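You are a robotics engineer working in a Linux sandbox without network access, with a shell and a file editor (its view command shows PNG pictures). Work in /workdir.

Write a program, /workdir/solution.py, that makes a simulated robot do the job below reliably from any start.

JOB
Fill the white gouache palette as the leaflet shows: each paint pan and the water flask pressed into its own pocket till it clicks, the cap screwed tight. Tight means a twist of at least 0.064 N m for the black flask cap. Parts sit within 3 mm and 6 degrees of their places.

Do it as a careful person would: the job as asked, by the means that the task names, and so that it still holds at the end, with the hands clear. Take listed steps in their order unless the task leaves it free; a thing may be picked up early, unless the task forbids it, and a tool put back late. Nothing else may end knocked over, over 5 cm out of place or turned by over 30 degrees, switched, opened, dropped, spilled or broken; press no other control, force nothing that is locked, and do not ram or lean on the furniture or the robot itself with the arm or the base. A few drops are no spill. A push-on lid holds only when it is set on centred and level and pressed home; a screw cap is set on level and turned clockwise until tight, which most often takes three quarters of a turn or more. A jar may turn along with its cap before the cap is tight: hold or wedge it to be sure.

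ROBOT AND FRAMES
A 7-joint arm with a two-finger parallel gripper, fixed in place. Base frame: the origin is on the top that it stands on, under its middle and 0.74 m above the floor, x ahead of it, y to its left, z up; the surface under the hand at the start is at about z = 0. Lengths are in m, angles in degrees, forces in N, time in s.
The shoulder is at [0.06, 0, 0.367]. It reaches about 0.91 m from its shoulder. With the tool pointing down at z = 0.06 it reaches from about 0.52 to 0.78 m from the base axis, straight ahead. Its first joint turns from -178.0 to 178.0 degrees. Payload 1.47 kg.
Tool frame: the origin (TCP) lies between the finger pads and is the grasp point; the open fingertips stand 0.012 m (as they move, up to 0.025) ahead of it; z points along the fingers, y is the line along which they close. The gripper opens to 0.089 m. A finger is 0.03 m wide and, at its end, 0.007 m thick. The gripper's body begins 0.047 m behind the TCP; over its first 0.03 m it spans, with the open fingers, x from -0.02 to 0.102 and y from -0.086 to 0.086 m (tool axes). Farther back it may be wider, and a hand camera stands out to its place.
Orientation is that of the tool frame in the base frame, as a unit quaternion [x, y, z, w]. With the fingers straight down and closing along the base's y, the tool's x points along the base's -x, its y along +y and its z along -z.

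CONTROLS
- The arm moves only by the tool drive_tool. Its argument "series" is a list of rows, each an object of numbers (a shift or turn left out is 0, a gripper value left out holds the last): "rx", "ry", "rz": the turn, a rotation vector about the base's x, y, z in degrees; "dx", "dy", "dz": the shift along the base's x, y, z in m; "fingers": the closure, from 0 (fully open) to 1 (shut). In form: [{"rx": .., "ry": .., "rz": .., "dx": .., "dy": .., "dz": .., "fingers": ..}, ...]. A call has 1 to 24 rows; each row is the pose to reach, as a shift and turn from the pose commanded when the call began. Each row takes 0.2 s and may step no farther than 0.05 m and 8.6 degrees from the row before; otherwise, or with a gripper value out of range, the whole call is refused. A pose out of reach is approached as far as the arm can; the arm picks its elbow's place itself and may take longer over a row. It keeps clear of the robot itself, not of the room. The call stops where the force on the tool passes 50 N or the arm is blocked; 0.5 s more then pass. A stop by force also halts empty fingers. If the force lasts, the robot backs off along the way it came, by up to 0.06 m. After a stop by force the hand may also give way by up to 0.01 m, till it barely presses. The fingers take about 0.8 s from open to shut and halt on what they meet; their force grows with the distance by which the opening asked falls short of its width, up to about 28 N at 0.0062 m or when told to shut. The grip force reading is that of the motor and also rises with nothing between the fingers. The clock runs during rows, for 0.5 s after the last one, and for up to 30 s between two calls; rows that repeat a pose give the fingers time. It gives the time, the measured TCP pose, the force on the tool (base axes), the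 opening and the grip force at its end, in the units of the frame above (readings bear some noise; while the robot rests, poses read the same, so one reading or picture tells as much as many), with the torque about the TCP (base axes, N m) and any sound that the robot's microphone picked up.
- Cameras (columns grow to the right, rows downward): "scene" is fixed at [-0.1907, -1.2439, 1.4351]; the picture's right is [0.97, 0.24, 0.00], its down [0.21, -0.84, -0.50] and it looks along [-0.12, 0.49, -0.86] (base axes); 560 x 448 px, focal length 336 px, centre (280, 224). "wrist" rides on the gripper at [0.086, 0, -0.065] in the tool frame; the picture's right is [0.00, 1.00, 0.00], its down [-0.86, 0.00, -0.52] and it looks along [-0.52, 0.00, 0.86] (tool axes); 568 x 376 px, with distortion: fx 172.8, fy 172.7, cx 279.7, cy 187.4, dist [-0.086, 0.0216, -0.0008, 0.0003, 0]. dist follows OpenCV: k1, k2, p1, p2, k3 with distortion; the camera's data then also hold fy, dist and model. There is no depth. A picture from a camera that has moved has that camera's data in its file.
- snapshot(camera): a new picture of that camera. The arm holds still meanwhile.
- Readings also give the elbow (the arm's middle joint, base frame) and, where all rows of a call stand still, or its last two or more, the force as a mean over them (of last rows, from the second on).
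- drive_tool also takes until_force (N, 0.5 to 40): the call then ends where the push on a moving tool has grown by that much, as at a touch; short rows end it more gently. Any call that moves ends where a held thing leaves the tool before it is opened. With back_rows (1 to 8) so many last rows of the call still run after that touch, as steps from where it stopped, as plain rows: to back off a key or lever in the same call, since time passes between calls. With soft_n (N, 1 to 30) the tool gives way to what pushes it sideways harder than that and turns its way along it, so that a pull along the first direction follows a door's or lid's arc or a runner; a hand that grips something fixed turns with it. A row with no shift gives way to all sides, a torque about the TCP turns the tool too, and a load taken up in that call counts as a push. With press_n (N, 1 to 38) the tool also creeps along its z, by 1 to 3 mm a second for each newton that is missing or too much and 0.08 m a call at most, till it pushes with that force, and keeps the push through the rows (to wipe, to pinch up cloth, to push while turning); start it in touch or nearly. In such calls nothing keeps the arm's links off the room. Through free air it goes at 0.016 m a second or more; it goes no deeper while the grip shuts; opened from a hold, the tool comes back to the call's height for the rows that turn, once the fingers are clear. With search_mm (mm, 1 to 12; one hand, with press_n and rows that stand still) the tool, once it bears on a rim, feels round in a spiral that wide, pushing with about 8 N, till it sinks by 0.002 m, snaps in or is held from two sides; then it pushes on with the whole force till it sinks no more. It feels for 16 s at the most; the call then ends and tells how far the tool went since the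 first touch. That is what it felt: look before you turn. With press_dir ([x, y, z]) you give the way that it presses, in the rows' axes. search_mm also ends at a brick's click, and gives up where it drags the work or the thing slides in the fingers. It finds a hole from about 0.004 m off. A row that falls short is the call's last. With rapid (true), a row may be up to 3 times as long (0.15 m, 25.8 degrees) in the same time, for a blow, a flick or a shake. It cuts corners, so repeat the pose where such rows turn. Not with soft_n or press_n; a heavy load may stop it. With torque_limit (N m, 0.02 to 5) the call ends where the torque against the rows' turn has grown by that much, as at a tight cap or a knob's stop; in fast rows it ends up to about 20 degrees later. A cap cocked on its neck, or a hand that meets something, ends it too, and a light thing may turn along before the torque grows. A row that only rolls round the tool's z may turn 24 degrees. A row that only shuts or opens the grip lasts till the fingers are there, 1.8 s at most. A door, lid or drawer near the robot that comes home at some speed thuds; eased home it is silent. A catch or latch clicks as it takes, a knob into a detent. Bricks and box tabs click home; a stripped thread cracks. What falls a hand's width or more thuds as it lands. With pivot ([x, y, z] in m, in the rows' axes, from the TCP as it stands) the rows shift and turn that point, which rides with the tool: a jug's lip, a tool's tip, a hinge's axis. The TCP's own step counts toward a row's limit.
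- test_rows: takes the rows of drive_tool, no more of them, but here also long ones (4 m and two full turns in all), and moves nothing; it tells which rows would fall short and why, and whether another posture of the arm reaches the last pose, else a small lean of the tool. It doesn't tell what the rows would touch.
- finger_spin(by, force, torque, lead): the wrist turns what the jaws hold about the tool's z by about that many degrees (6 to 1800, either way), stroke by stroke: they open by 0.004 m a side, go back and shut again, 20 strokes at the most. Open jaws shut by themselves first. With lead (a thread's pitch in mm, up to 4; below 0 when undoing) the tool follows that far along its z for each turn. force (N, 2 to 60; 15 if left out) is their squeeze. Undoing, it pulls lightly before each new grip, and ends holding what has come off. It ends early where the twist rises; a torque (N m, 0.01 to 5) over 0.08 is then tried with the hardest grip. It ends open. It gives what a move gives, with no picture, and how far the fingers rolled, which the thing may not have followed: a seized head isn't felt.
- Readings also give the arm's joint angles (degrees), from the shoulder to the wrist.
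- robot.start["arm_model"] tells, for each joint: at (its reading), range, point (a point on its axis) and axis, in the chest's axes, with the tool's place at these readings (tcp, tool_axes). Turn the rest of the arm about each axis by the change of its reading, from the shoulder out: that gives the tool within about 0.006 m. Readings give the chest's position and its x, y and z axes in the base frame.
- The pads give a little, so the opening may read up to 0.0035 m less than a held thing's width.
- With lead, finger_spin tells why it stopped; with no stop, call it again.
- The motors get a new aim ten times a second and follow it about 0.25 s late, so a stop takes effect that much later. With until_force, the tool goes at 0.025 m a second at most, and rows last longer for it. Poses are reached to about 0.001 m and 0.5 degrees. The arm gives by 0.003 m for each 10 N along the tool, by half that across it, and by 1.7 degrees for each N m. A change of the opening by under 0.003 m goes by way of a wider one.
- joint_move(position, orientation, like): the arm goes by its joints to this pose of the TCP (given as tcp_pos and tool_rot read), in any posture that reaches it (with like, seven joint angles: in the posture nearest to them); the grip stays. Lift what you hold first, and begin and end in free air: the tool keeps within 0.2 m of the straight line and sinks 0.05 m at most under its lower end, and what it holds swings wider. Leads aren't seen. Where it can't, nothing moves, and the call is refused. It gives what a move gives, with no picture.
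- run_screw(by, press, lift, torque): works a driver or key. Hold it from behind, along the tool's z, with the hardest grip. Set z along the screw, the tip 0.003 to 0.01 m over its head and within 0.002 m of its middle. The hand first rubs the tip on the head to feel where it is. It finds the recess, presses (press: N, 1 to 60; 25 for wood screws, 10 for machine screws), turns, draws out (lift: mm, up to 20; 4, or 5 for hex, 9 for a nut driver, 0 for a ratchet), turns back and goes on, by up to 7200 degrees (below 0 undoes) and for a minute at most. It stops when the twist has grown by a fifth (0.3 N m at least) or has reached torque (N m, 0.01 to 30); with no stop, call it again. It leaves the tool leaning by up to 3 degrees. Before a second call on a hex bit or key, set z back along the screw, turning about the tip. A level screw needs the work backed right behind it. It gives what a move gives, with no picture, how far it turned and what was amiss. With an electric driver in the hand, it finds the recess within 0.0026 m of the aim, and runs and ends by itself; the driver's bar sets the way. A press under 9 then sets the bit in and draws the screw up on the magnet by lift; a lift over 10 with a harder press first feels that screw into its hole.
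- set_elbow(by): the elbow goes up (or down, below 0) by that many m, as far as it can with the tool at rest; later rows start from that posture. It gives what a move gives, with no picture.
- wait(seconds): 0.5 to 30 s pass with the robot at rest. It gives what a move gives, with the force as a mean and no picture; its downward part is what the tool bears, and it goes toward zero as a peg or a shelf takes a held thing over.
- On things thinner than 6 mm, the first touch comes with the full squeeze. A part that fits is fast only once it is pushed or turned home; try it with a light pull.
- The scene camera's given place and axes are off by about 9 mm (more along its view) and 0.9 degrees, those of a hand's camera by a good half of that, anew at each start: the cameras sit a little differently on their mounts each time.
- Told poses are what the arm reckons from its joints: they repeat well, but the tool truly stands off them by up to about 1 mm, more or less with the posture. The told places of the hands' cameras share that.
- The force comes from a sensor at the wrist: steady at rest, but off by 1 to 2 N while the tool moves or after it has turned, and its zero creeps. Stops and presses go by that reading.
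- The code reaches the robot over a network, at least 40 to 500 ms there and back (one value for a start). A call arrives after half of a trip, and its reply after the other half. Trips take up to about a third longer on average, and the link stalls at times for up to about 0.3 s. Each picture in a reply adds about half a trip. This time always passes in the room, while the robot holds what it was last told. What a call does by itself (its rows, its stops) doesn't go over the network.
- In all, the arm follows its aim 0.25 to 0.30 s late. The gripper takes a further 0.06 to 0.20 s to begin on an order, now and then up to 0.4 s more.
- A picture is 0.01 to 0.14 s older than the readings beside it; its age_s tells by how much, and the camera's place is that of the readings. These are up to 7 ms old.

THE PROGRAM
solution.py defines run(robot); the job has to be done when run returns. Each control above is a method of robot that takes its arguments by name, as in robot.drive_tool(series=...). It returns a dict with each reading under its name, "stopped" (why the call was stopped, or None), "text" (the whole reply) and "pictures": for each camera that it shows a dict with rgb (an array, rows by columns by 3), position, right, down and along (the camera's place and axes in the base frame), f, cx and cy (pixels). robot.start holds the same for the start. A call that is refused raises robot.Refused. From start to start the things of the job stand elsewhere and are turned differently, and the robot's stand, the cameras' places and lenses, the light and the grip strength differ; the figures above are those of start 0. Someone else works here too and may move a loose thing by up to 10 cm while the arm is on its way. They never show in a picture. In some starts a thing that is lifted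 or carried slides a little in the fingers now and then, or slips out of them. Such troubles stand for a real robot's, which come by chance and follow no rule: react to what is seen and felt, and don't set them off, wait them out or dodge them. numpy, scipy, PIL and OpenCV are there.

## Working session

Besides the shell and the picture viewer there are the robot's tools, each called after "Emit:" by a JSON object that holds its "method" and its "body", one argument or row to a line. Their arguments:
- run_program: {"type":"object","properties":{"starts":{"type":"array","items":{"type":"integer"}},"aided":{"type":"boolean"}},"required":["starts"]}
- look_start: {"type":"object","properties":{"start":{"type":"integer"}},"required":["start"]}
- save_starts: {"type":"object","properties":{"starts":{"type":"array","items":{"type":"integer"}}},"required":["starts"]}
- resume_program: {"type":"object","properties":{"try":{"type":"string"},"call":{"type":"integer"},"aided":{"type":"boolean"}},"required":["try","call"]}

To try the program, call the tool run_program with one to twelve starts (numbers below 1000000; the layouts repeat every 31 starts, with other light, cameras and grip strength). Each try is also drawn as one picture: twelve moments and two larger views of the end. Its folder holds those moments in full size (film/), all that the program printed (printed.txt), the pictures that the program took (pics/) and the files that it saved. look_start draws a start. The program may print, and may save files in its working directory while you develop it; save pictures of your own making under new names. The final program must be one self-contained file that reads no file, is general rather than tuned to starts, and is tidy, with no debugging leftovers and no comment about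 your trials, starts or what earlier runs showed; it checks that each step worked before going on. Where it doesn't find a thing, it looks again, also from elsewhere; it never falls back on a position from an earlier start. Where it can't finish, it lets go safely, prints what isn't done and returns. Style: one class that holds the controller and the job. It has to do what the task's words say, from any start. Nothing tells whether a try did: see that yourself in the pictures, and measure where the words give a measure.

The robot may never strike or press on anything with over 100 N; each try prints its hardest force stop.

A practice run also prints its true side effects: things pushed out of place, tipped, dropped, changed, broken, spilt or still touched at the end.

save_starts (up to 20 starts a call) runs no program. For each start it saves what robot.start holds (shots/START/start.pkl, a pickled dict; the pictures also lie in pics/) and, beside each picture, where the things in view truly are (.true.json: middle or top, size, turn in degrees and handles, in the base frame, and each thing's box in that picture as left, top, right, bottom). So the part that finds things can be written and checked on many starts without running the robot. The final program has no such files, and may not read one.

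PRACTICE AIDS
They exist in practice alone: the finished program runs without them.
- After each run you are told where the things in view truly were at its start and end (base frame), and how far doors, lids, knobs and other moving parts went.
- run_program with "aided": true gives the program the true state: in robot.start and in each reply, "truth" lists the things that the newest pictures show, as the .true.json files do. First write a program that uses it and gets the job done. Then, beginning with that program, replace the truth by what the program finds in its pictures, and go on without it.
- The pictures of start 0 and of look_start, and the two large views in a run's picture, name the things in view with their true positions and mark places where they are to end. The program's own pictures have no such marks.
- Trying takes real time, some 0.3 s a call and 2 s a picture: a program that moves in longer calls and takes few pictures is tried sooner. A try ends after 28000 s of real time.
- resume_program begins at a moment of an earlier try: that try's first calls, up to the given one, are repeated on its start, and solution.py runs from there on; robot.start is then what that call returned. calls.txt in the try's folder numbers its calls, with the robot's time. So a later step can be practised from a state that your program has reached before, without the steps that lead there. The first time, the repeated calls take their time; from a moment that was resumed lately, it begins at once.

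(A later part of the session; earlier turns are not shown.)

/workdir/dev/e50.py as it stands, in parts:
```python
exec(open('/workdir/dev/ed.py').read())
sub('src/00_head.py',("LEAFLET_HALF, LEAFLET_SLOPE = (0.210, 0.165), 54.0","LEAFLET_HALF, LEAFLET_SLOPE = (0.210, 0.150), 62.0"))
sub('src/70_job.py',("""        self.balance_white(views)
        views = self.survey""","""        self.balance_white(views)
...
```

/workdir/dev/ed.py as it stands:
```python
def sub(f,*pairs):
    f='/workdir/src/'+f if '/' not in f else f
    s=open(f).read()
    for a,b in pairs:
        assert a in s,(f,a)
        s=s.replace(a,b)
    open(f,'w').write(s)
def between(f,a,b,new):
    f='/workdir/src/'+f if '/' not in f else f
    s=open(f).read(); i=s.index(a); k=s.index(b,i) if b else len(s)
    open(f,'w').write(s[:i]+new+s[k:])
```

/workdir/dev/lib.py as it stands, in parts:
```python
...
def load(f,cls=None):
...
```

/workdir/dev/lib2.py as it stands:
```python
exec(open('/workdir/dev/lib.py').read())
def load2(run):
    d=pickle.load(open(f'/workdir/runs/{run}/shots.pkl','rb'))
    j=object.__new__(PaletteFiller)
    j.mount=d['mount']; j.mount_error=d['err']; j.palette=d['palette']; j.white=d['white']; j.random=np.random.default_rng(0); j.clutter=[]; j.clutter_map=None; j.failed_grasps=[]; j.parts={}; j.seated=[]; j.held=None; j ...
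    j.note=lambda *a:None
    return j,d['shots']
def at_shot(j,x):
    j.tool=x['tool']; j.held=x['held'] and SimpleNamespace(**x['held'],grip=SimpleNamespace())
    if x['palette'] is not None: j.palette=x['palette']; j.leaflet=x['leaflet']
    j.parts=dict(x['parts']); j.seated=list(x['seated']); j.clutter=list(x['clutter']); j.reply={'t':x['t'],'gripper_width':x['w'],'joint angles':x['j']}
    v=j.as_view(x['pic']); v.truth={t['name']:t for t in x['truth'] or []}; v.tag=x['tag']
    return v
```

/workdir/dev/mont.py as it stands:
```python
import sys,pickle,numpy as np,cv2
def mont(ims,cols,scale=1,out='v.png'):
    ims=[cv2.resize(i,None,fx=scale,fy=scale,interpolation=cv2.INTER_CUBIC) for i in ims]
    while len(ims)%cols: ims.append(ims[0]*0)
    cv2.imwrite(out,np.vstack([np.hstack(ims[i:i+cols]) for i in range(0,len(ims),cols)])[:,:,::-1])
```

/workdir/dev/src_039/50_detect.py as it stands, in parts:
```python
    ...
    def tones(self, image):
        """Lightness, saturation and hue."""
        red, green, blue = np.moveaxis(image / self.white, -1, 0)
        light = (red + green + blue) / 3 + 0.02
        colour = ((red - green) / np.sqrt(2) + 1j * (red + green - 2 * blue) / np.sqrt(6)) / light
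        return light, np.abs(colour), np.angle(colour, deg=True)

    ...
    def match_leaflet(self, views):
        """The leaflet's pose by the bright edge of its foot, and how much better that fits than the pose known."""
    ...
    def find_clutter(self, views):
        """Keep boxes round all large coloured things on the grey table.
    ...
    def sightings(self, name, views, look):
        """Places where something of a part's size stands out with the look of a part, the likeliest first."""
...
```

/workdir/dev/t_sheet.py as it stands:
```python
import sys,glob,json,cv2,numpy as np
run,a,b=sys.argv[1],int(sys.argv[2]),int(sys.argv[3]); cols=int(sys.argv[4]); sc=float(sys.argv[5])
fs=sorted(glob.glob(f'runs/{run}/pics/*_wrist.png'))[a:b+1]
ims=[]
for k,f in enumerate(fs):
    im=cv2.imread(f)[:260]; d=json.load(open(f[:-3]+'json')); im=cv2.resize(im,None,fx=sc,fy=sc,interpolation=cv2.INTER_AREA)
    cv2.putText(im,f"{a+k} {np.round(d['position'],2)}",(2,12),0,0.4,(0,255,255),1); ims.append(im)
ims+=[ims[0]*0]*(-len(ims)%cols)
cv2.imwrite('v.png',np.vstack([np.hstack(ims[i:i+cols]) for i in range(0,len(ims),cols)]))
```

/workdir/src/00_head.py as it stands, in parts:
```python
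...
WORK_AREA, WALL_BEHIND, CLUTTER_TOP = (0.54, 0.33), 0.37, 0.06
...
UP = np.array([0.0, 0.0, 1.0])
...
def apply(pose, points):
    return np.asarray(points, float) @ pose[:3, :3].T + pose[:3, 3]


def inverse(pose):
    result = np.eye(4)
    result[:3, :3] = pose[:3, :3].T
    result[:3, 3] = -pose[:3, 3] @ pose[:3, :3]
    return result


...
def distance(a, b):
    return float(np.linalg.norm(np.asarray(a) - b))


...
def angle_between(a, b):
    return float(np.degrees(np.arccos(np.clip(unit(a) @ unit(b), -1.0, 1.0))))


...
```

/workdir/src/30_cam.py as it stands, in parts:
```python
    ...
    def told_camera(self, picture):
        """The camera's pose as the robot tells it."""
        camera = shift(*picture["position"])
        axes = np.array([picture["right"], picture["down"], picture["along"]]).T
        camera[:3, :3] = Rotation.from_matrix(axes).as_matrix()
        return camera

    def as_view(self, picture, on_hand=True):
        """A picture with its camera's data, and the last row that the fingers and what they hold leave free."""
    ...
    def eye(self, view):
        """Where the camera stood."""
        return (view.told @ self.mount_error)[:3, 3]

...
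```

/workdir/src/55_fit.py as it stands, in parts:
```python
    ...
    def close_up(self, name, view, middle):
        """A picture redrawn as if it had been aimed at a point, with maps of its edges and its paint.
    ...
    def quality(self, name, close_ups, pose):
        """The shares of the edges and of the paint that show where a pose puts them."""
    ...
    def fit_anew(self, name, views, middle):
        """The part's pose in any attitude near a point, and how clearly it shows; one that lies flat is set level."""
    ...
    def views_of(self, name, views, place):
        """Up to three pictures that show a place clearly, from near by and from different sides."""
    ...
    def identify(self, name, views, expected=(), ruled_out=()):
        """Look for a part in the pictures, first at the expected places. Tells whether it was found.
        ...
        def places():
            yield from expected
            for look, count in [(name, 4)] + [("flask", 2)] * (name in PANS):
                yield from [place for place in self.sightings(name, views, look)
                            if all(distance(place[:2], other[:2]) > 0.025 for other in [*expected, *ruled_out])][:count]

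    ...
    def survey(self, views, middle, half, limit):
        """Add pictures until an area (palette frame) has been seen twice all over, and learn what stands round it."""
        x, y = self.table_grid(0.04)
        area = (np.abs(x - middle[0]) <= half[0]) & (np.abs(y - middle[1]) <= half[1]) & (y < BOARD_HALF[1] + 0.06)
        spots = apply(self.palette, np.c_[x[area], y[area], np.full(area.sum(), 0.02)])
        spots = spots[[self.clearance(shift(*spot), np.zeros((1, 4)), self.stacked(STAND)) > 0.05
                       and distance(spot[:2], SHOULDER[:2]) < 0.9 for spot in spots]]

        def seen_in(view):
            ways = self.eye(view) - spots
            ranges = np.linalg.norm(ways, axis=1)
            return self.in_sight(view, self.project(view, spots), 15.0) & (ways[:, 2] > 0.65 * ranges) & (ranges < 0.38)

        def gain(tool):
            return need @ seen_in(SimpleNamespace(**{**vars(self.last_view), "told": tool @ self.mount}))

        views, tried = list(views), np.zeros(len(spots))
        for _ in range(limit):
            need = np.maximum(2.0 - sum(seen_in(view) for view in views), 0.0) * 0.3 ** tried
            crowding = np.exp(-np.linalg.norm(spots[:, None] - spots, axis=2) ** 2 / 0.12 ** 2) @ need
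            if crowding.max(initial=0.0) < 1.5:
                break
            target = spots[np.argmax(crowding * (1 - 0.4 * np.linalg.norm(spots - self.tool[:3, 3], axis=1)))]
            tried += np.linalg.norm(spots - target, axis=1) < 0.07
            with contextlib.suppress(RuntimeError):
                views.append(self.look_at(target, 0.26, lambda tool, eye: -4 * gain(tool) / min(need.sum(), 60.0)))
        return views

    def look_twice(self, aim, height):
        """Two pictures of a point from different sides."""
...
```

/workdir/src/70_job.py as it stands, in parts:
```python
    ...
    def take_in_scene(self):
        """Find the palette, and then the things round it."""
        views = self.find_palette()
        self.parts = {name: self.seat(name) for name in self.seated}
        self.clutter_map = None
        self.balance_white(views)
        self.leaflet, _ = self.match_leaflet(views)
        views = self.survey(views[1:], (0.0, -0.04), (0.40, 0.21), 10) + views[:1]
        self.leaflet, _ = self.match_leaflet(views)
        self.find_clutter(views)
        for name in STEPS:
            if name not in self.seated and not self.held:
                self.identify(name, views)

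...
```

View /workdir/v.png

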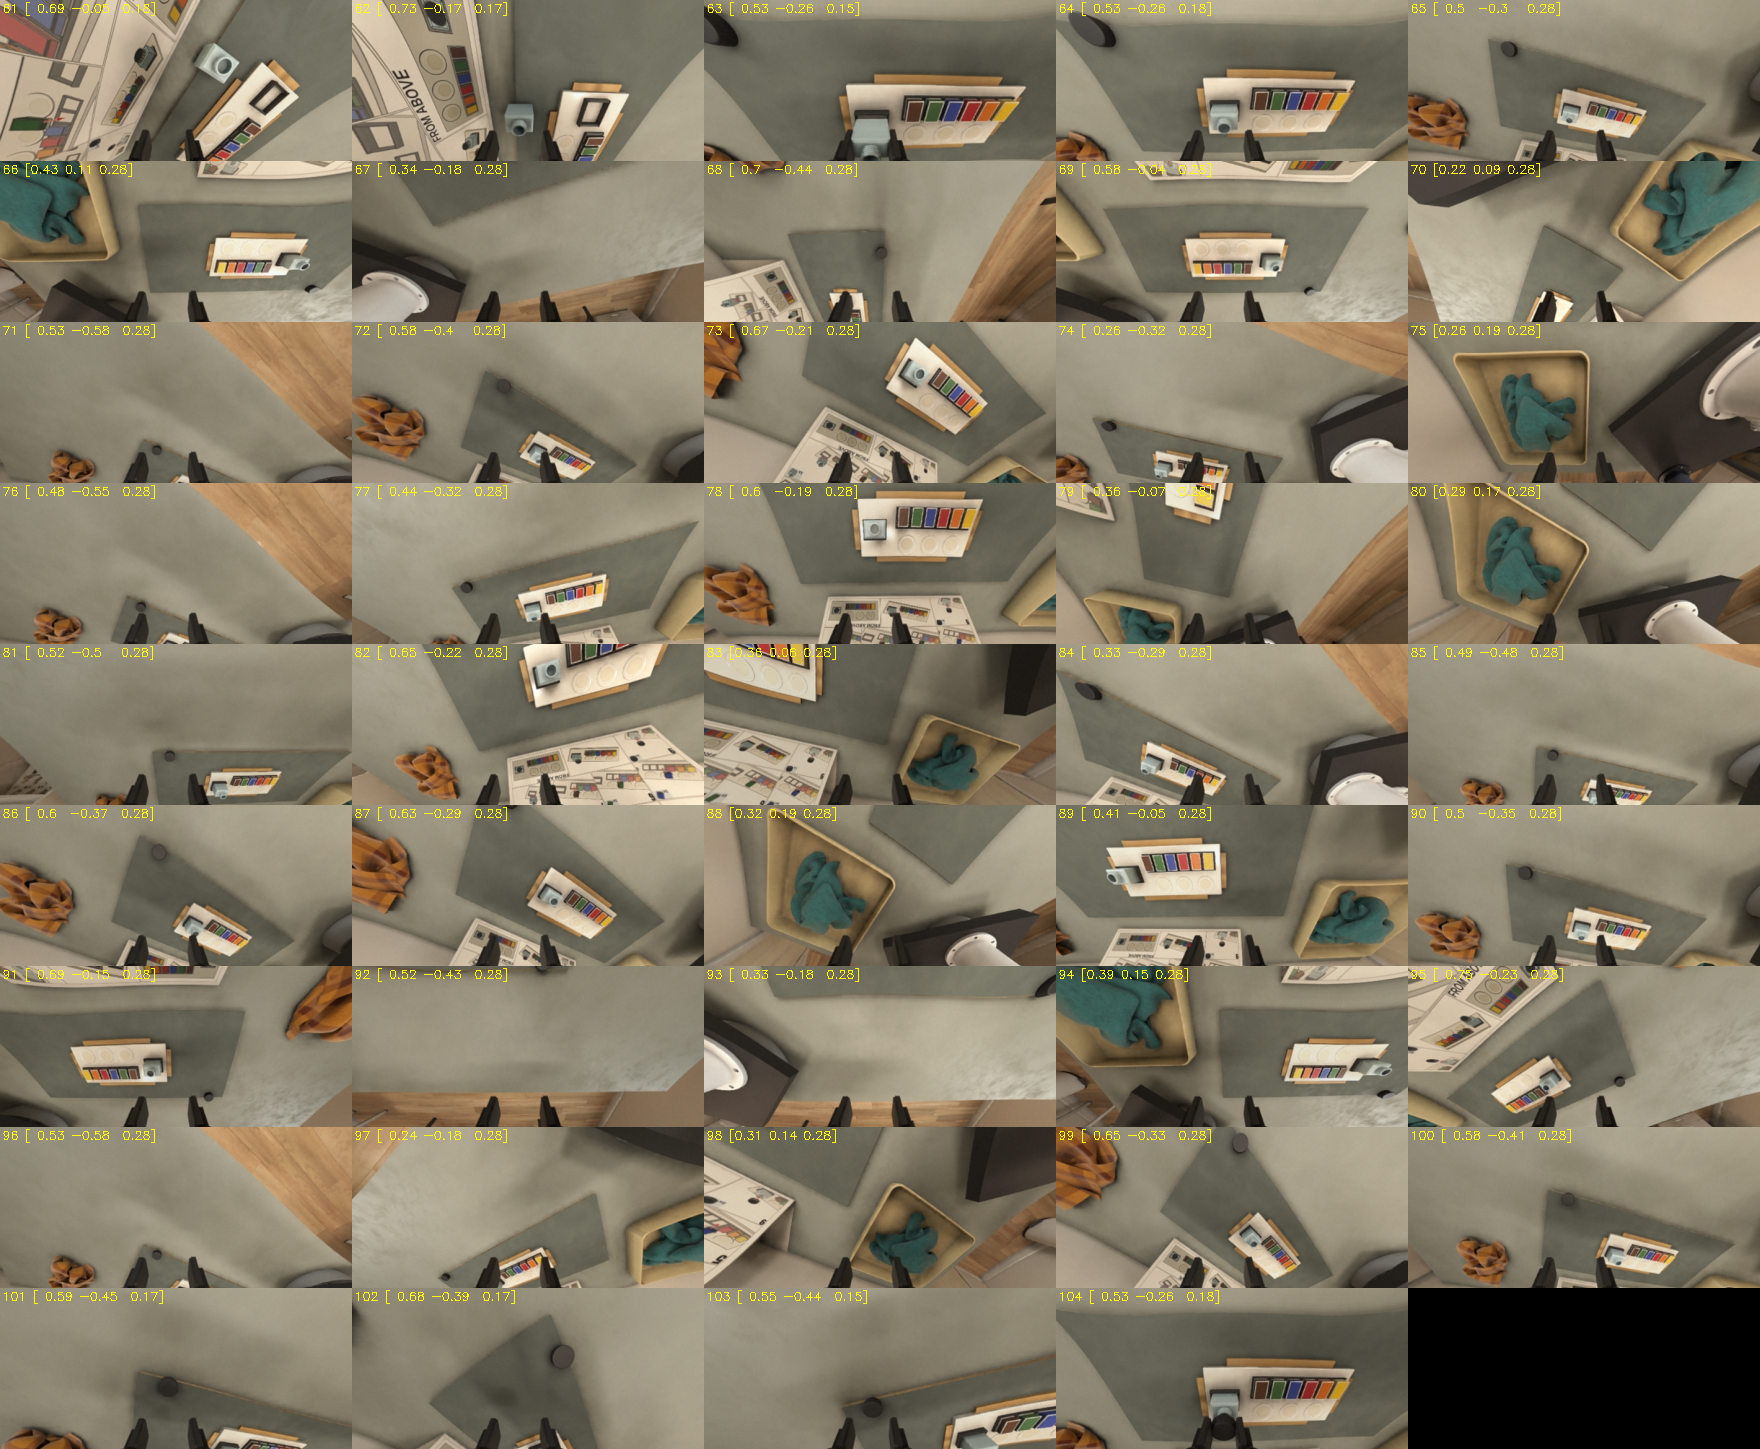

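```bash
cd /workdir; sed -n 1,30p src/55_fit.py; sed -n 58,75p src/55_fit.py; sed -n 159,185p src/55_fit.py; head -20 dev/lib.py; cat > dev/t_cap407.py <<'E'
exec(open('/workdir/dev/lib2.py').read())
import json
j,S=load2('049_start407'); x=[s for s in S if s['step']=='cap'][0]; at_shot(j,x); j.parts.pop('cap',None)
fs=sorted(glob.glob('runs/047_start407/pics/*_wrist.png'))
def view(k):
    d=json.load(open(fs[k][:-3]+'json')); d['rgb']=cv2.imread(fs[k])[...,::-1]
    j.tool=j.told_camera(d)@inverse(j.mount); return j.as_view(d)
cap=np.array([0.624,-0.392,0.017])
for rng in (range(1,13),range(65,77),range(77,89),range(89,101)):
    views=[view(k) for k in rng]
    s=j.sightings('cap',views,'cap')
    print(rng,[round(distance(p,cap),3) for p in s[:6]])
    p=min(s,key=lambda p:distance(p,cap)); ch=j.views_of('cap',views,p)
    pose,c=j.fit_anew('cap',ch,p)
    print('  ',len(ch),[round(distance(j.eye(v),cap),2) for v in ch],(pose[:3,3]-cap).round(4),round(angle_between(pose[:3,2],UP)),c,j.quality('cap',[j.close_up('cap',v,p) for v in ch],pose))
E
python dev/t_cap407.py
```

```text
    # ------------------------------------------------------------------ fitting a part's pose

    def close_up(self, name, view, middle):
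        """A picture redrawn as if it had been aimed at a point, with maps of its edges and its paint.

        Edges are kept as complex numbers with twice their angle, so that their two sides count alike.
        """
        eye = self.eye(view)
        along = unit(middle - eye)
        right = unit(np.cross(view.told[:3, 1], along))
        camera = shift(*eye)
        camera[:3, :3] = np.c_[right, np.cross(along, right), along]
        depth, reach = distance(eye, middle), np.linalg.norm(HALF[name]) + 0.022
        pixel = depth / view.focal[0] / CELL
        image = self.top_view(view, placed(camera, middle), (reach, reach), CELL)[0]
        image = cv2.GaussianBlur(image, (0, 0), 0.45 * pixel)
        grey = image.mean(axis=2)
        gain = pixel / np.sqrt(cv2.GaussianBlur(grey, (0, 0), 6 * pixel) + 20)
        slope_y, slope_x = np.gradient((2 * image - grey[..., None]) * gain[..., None], axis=(0, 1))
        doubled = ((slope_x + 1j * slope_y) ** 2).sum(axis=2)
        strength = np.sqrt(np.abs(doubled)).astype(np.float32) + 1e-6
        strongest = cv2.GaussianBlur(cv2.dilate(strength, np.ones((int(3 * pixel) | 1,) * 2)), (0, 0), pixel)
        edges = -doubled / strength / (strongest + 0.5)
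        sharp = np.dstack([edges.real, edges.imag, self.paint(name, image), np.ones_like(grey)]).astype(np.float32)
        maps = {0: sharp}
        for blur in (0.0012, 0.0008, 0.0004):
            boost = np.hypot(1, blur / 0.0012)
            maps[blur] = cv2.GaussianBlur(sharp, (0, 0), blur / CELL) * np.float32([boost, boost, 1, 1])
        return SimpleNamespace(camera=camera, scale=depth / CELL, middle=(len(grey) - 1) / 2, maps=maps)
    def agreement(self, name, close_ups, poses, blur):
        """How well each pose explains the close-ups."""
        total = 0.0
        for close_up in close_ups:
            pixels, weights = self.probes(name, close_up, poses)
            total += np.einsum("pnm,pnm->p", cv2.remap(close_up.maps[blur], pixels, None, cv2.INTER_LINEAR), weights)
        return total / len(close_ups)

    def quality(self, name, close_ups, pose):
        """The shares of the edges and of the paint that show where a pose puts them."""
        found, expected = np.zeros(2), np.zeros(2)
        for close_up in close_ups:
            pixels, weights = self.probes(name, close_up, pose[None])
            sums = (cv2.remap(close_up.maps[0], pixels, None, cv2.INTER_LINEAR) * weights).sum(axis=(0, 1))
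            found += sums[0] + sums[1], sums[2]
            expected += np.hypot(weights[..., 0], weights[..., 1]).sum(), weights[..., 2].sum()
        return (found + [0.0, 1e-6]) / (expected + 1e-6)

    def fit_anew(self, name, views, middle):
        """The part's pose in any attitude near a point, and how clearly it shows; one that lies flat is set level."""
        close_ups = [self.close_up(name, view, middle) for view in views]
        pose = self.climb(name, close_ups, self.first_guesses(name, close_ups, middle), BROAD_FIT + FINE_FIT)
        if name == "cap":
            pose = self.climb(name, close_ups, np.array([pose, pose @ turn(x=180)]), FINE_FIT)
        upward = pose[:3, np.abs(pose[2, :3]).argmax()]
        upward = upward * np.sign(upward[2])
        if name == "cap" and abs(pose[2, 2]) < 0.7:
            upward = unit(UP - pose[:3, 2] * pose[2, 2])
        freedom = np.eye(6)
        if angle_between(upward, UP) < (8.0 if self.may_lean(name, pose) else 16.0):
            pose = placed(turn(*unit(np.cross(upward, UP)) * angle_between(upward, UP)) @ pose, pose[:3, 3])
            freedom = freedom[[0, 1, 2, 5]]
        pose = self.climb(name, close_ups, pose[None], FINE_FIT, freedom, self.floor_under(name, pose))
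        edges, paint = self.quality(name, close_ups, pose)
        is_plain = paint > LEAST_PAINT or (name in PANS and edges > 0.5 and self.shows_underside(views, pose))
        self.note("   fit", name, len(views), np.round([edges, paint], 2), (apply(inverse(self.palette), pose[:3, 3]) * 1000).round(), round(angle_between(pose[:3, 2], UP)))
        return pose, edges * is_plain

    def shows_underside(self, views, pose):
        """Whether a pan at a pose beside the white palette turns its white underside up."""
        patches = [self.top_view(view, pose @ shift(z=-0.007), (0.005, 0.01), 0.005)[0] for view in views]
        light, saturation, _ = self.tones(np.mean(patches, axis=(0, 1, 2)))
        beside = (np.abs(apply(inverse(self.palette), pose[:3, 3])[:2]) > PLATE_HALF).any()
        return pose[2, 2] < -0.8 and light > 0.7 and saturation < 0.2 and beside

import pickle,glob,sys,numpy as np,cv2
src=''.join(open(f).read() for f in sorted(glob.glob('/workdir/src/*.py')))
exec(compile(src,'src','exec'))
sys.path.insert(0,'/workdir/dev')
from mont import mont
NAMES={n:n+' paint pan' for n in PANS}; NAMES.update(flask='water flask',cap='black flask cap')
def load(f,cls=None):
    d=pickle.load(open(f,'rb'))
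    j=object.__new__(cls or PaletteFiller)
    j.mount=d['mount']; j.mount_error=d['err']; j.palette=d['palette']; j.random=np.random.default_rng(0); j.clutter=[]; j.clutter_map=None; j.last_seen={}; j.failed_grasps=[]; j.parts={}; j.seated=[]; j.held=None; j.reply=dict(t=0); j.leaflet=j.palette@shift(y=0.15)
    vs=[]; truth={}
    for x in d['shots']:
        j.tool=x['tool']; v=j.as_view(x['pic']); v.tag=x['tag']
        for t in x['truth'] or []: truth[t['name']]=t
        v.truth=dict(truth); vs.append(v)
    j.views=[v for v in vs if v.tag in('palette','survey')]
    j.note=lambda *a:None
    if not d.get('new'): j.fit_palette(vs[1:5],[j.palette]*4,True)
    return j,vs,truth
def crop(j,v,c,r=40):
range(1, 13) [0.761, 0.799, 0.011, 0.6, 0.641, 0.702]
   3 [0.27, 0.27, 0.28] [-0.001  -0.0022 -0.0005] 0 0.5939397337235757 [0.59393973 0.9986179 ]
range(65, 77) [0.732, 0.765, 0.799, 0.332, 0.427, 0.785]
   3 [0.28, 0.29, 0.31] [-0.0009 -0.0015 -0.0005] 0 0.6455620427600754 [0.64556204 1.        ]
range(77, 89) [0.793, 0.761, 0.338, 0.305, 0.008, 0.264]
   3 [0.27, 0.31, 0.34] [-0.002  -0.0018 -0.0005] 0 0.639097753282152 [0.63909775 1.00000002]
range(89, 101) [0.791, 0.764, 0.009, 0.787, 0.347, 0.303]
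   3 [0.28, 0.28, 0.3] [-0.0012 -0.002  -0.0005] 0 0.5943983439057747 [0.59439834 0.99999998]
```

```bash
cd /workdir; cat > dev/t_cap407b.py <<'E'
exec(open('/workdir/dev/lib2.py').read())
import json,time
j,S=load2('049_start407'); x=[s for s in S if s['step']=='cap'][0]; at_shot(j,x); j.parts.pop('cap',None)
fs=sorted(glob.glob('runs/047_start407/pics/*_wrist.png'))
def view(k):
    d=json.load(open(fs[k][:-3]+'json')); d['rgb']=cv2.imread(fs[k])[...,::-1]
    j.tool=j.told_camera(d)@inverse(j.mount); return j.as_view(d)
cap=np.array([0.624,-0.392,0.017]); ims=[]
b=j.blend
def blend(*a):
    r=b(*a); j.R=r; return r
j.blend=blend
for rng in (range(1,13),range(65,77),range(77,89),range(89,101)):
    views=[view(k) for k in rng]
    s=j.sightings('cap',views,'cap'); R=j.R
    im=cv2.resize(np.clip(R*500+60,0,255).astype(np.uint8),None,fx=2,fy=2); im=np.dstack([im]*3)
    out=[]
    for n,p in enumerate(s[:12]):
        q=apply(inverse(j.palette),p); ix=((q[:2]+WORK_AREA)/0.003).round().astype(int)
        cv2.putText(im,str(n),tuple(ix*2+[8,0]),0,0.5,(0,255,0) if distance(p,cap)<0.02 else (0,0,255),1)
        ch=j.views_of('cap',views,p); t=time.process_time()
        out.append((round(float(R[ix[1],ix[0]]),2),'CAP' if distance(p,cap)<0.02 else '',ch and round(float(j.fit_anew('cap',ch,p)[1]),2)))
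    print(len(s),out,round(time.process_time()-t,2)); ims.append(im)
cv2.imwrite('v.png',np.vstack([np.hstack(ims[:2]),np.hstack(ims[2:])]))
E
python dev/t_cap407b.py
```

```text
33 [(0.79, '', 0.0), (0.43, '', []), (0.41, 'CAP', 0.59), (0.24, '', 0.0), (0.22, '', 0.31), (0.19, '', 0.3), (0.16, '', 0.0), (0.16, '', 0.39), (0.14, '', 0.0), (0.14, '', 0.32), (0.13, '', 0.26), (0.13, '', 0.29)] 0.23
30 [(0.53, '', 0.0), (0.49, '', 0.0), (0.47, '', 0.33), (0.45, '', 0.0), (0.45, '', 0.4), (0.4, '', 0.0), (0.39, '', 0.0), (0.39, 'CAP', 0.65), (0.25, '', 0.0), (0.24, '', 0.36), (0.22, '', 0.0), (0.21, '', 0.0)] 0.49
25 [(0.58, '', 0.21), (0.58, '', 0.0), (0.51, '', 0.0), (0.37, '', 0.0), (0.35, 'CAP', 0.64), (0.34, '', 0.0), (0.31, '', 0.0), (0.29, '', []), (0.28, '', []), (0.27, '', []), (0.4, '', 0.32), (0.19, '', 0.0)] 0.23
26 [(0.56, '', 0.0), (0.51, '', 0.0), (0.42, 'CAP', 0.59), (0.39, '', 0.42), (0.36, '', 0.0), (0.35, '', 0.27), (0.34, '', []), (0.3, '', 0.0), (0.54, '', 0.42), (0.26, '', 0.0), (0.17, '', 0.0), (0.16, '', 0.35)] 0.2
```

View /workdir/v.png

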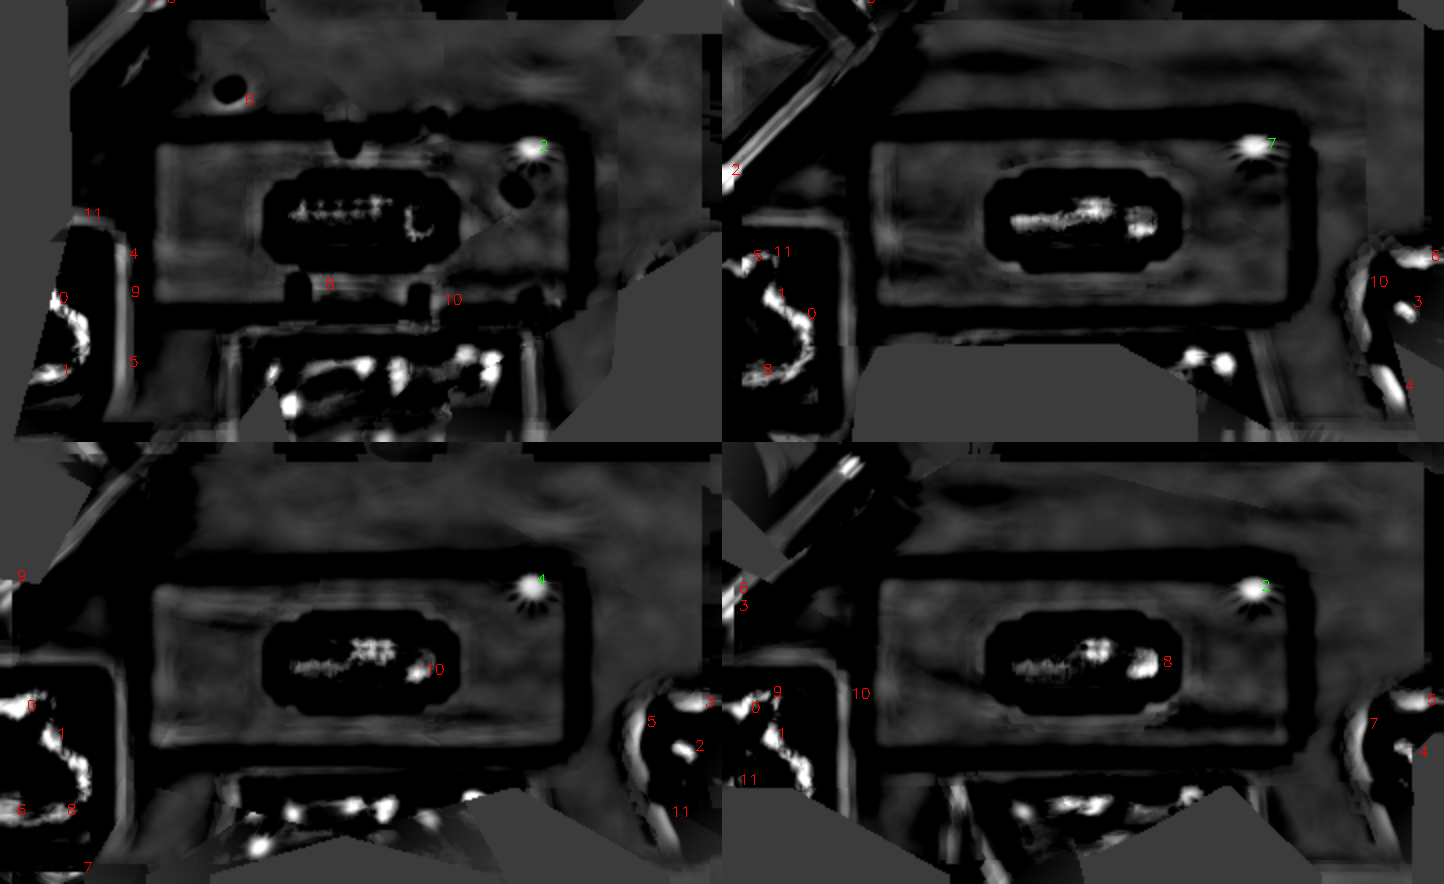

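```bash
cd /workdir; cat > dev/t_clut.py <<'E'
exec(open('/workdir/dev/lib2.py').read())
j,S=load2('049_start407'); last=None
for x in S:
    if x['palette'] is None: continue
    d=[((apply(inverse(x['palette']),c[0][:3,3])[:2]*1e3).round().tolist(),(c[1][:2]*1e3).round().tolist()) for c in x['clutter'][::2]]
    if d!=last: print(x['t'],x['tag'],x['step'],d)
    last=d
V=[at_shot(j,x) for x in S[:14] if x['tag'] in('find_palette','calibrate','survey')]
j.clutter_map=None; j.find_clutter(V)
top=np.dstack([j.blend(V,0.03,0.005,lambda im:im[...,c]) for c in range(3)])
sat=j.blend(V,0.03,0.005,lambda im:j.tones(im)[1])
g=lambda a:np.dstack([np.clip(a,0,255)]*3)
cv2.imwrite('v.png',cv2.resize(np.vstack([np.hstack([top,g(sat*600)]),np.hstack([g(m*100+128) for m in j.clutter_map])]).astype(np.uint8),None,fx=3,fy=3)[...,::-1])
print(j.white)
E
python dev/t_clut.py
```

```text
8.8 calibrate yellow []
91.7 look_closely yellow [([-413.0, 207.0], [32.0, 58.0])]
126.6 press_in yellow [([-412.0, 208.0], [32.0, 58.0])]
146.5 pick_up orange [([-413.0, 208.0], [32.0, 58.0])]
167.1 press_in orange [([-412.0, 208.0], [32.0, 58.0])]
179.2 pick_up red [([-413.0, 208.0], [32.0, 58.0])]
198.8 press_in red [([-412.0, 208.0], [32.0, 58.0])]
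221.6 pick_up blue [([-413.0, 208.0], [32.0, 58.0])]
273.4 press_in blue [([-412.0, 208.0], [32.0, 58.0])]
343.6 press_in green [([-413.0, 207.0], [32.0, 58.0])]
358.6 pick_up brown [([-413.0, 208.0], [32.0, 58.0])]
405.1 press_in brown [([-412.0, 208.0], [32.0, 58.0])]
418.4 pick_up flask [([-413.0, 207.0], [32.0, 58.0])]
[227.10698 218.63367 184.0152 ]
```

View /workdir/v.png

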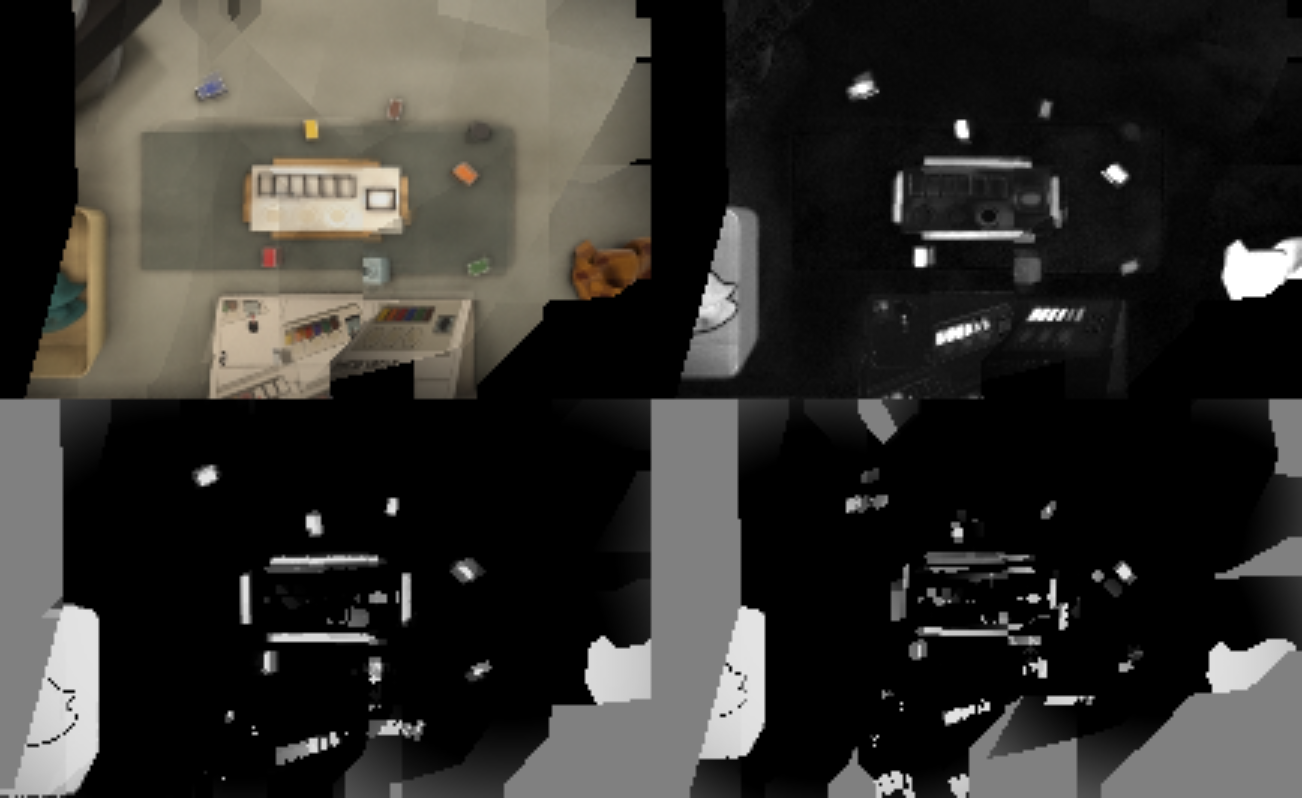

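```bash
cd /workdir; cat > dev/e51.py <<'E'
exec(open('/workdir/dev/ed.py').read())
sub('55_fit.py',("[(name, 4)]","[(name, 10)]"),
("""min(need.sum(), 60.0)))
        return views""","""min(need.sum(), 60.0)))
        if views:
            self.find_clutter(views)
        return views"""))
sub('70_job.py',("""        views = self.survey(views[1:], (0.0, -0.04), (0.40, 0.21), 10) + views[:1]
        self.leaflet, _ = self.match_leaflet(views)
        self.find_clutter(views)
""","""        views = self.survey(views, (0.0, -0.04), (0.40, 0.21), 10)
        self.leaflet, _ = self.match_leaflet(views)
"""))
E
python dev/e51.py
cat > dev/t_cap407c.py <<'E'
exec(open('/workdir/dev/lib2.py').read())
import json
j,S=load2('049_start407'); x=[s for s in S if s['step']=='cap'][0]
fs=sorted(glob.glob('runs/047_start407/pics/*_wrist.png'))
def view(k):
    d=json.load(open(fs[k][:-3]+'json')); d['rgb']=cv2.imread(fs[k])[...,::-1]
    j.tool=j.told_camera(d)@inverse(j.mount); return j.as_view(d)
cap=np.array([0.624,-0.392,0.017])
for rng in (range(1,13),range(65,77),range(77,89),range(89,101)):
    at_shot(j,x); j.parts.pop('cap',None)
    views=[view(k) for k in rng]; j.find_clutter(views)
    s=j.sightings('cap',views,'cap')
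    print(int(np.argmin([distance(p,cap) for p in s])),j.identify('cap',views) and distance(j.parts['cap'][:3,3],cap),len(j.clutter))
E
python dev/t_cap407c.py
for r in 048_start424 048_start431; do grep snapshot runs/$r/calls.txt | head -32 | awk '{printf "%s:%s ", NR, $2}'; echo; done
python dev/t_sheet.py 048_start424 17 24 4 0.6; cp v.png v2.png; python dev/t_sheet.py 048_start431 17 28 4 0.6; python -c "
import cv2,numpy as np; cv2.imwrite('v.png',np.vstack([cv2.imread('v2.png'),cv2.imread('v.png')]))"
```

```text
2 0.0025718922704740348 2
3 0.0017926016973831484 4
1 0.002669515298039473 4
0 0.0024013017455235676 4
1:3.9 2:7.8 3:11.5 4:17.4 5:21.5 6:29.9 7:36.0 8:40.6 9:44.8 10:50.6 11:54.2 12:57.4 13:62.5 14:64.9 15:67.7 16:81.1 17:84.0 18:88.2 19:97.0 20:104.1 21:106.5 22:110.4 23:120.3 24:130.3 25:133.6 26:136.3 27:139.3 28:145.2 29:153.0 30:161.1 31:163.1 32:165.4 
1:5.0 2:10.2 3:18.1 4:22.9 5:27.8 6:32.8 7:38.5 8:47.5 9:52.2 10:57.5 11:66.0 12:73.5 13:78.5 14:87.0 15:102.6 16:106.4 17:114.4 18:132.7 19:136.9 20:146.8 21:157.0 22:166.9 23:171.1 24:176.3 25:186.5 26:202.0 27:206.1 28:209.9 29:215.2 30:225.4 31:236.1 32:246.3 
```

View /workdir/v.png

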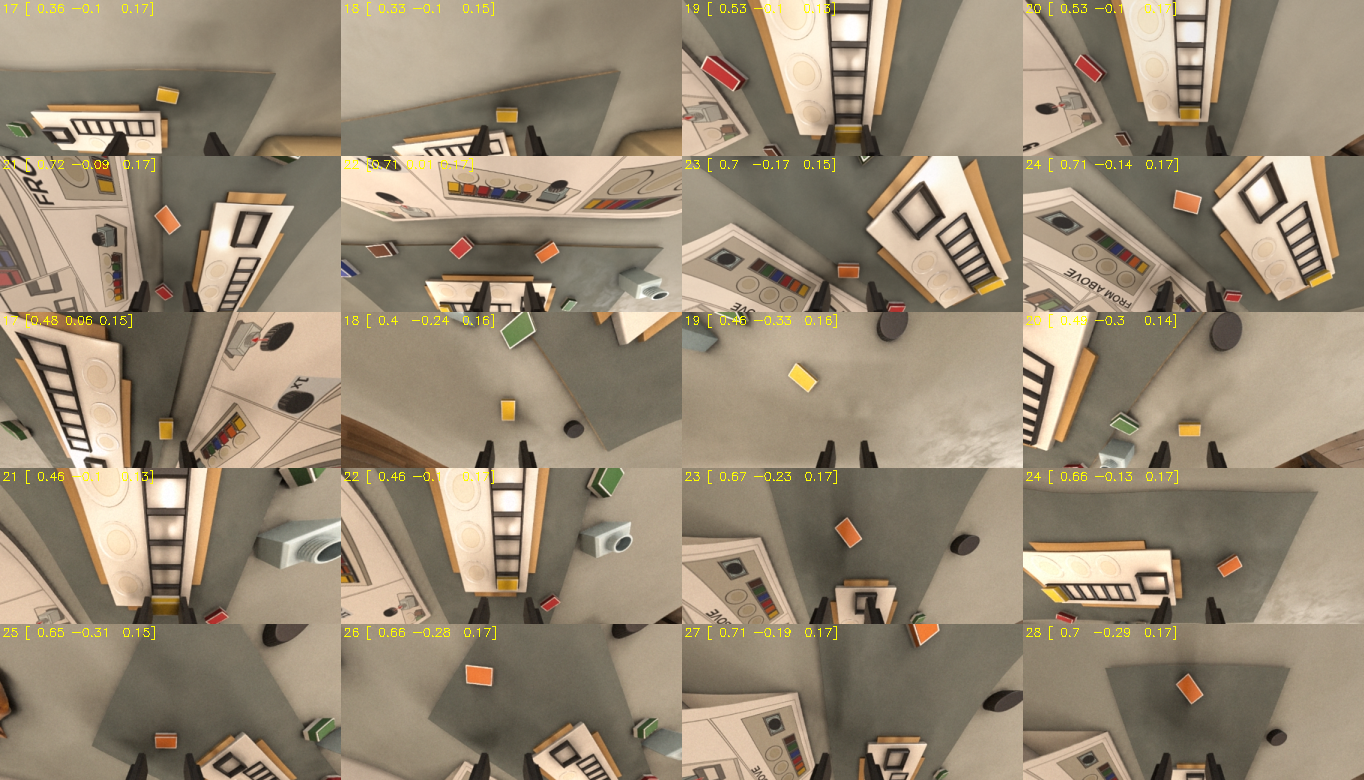

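```bash
cd /workdir; python dev/final.py; python -m py_compile solution.py; diff dev/final_048.py solution.py; cp solution.py dev/final_050.py; md5sum solution.py
```

```text
used once: ['__init__']
1604 lines
1112c1112
<             for look, count in [(name, 4)] + [("flask", 2)] * (name in PANS):
---
>             for look, count in [(name, 10)] + [("flask", 2)] * (name in PANS):
1157a1158,1159
>         if views:
>             self.find_clutter(views)
1538c1540
<         views = self.survey(views[1:], (0.0, -0.04), (0.40, 0.21), 10) + views[:1]
---
>         views = self.survey(views, (0.0, -0.04), (0.40, 0.21), 10)
1540d1541
<         self.find_clutter(views)
d59f4c7fa8b05c7a6a7a8043c7ff3bdc  solution.py
```

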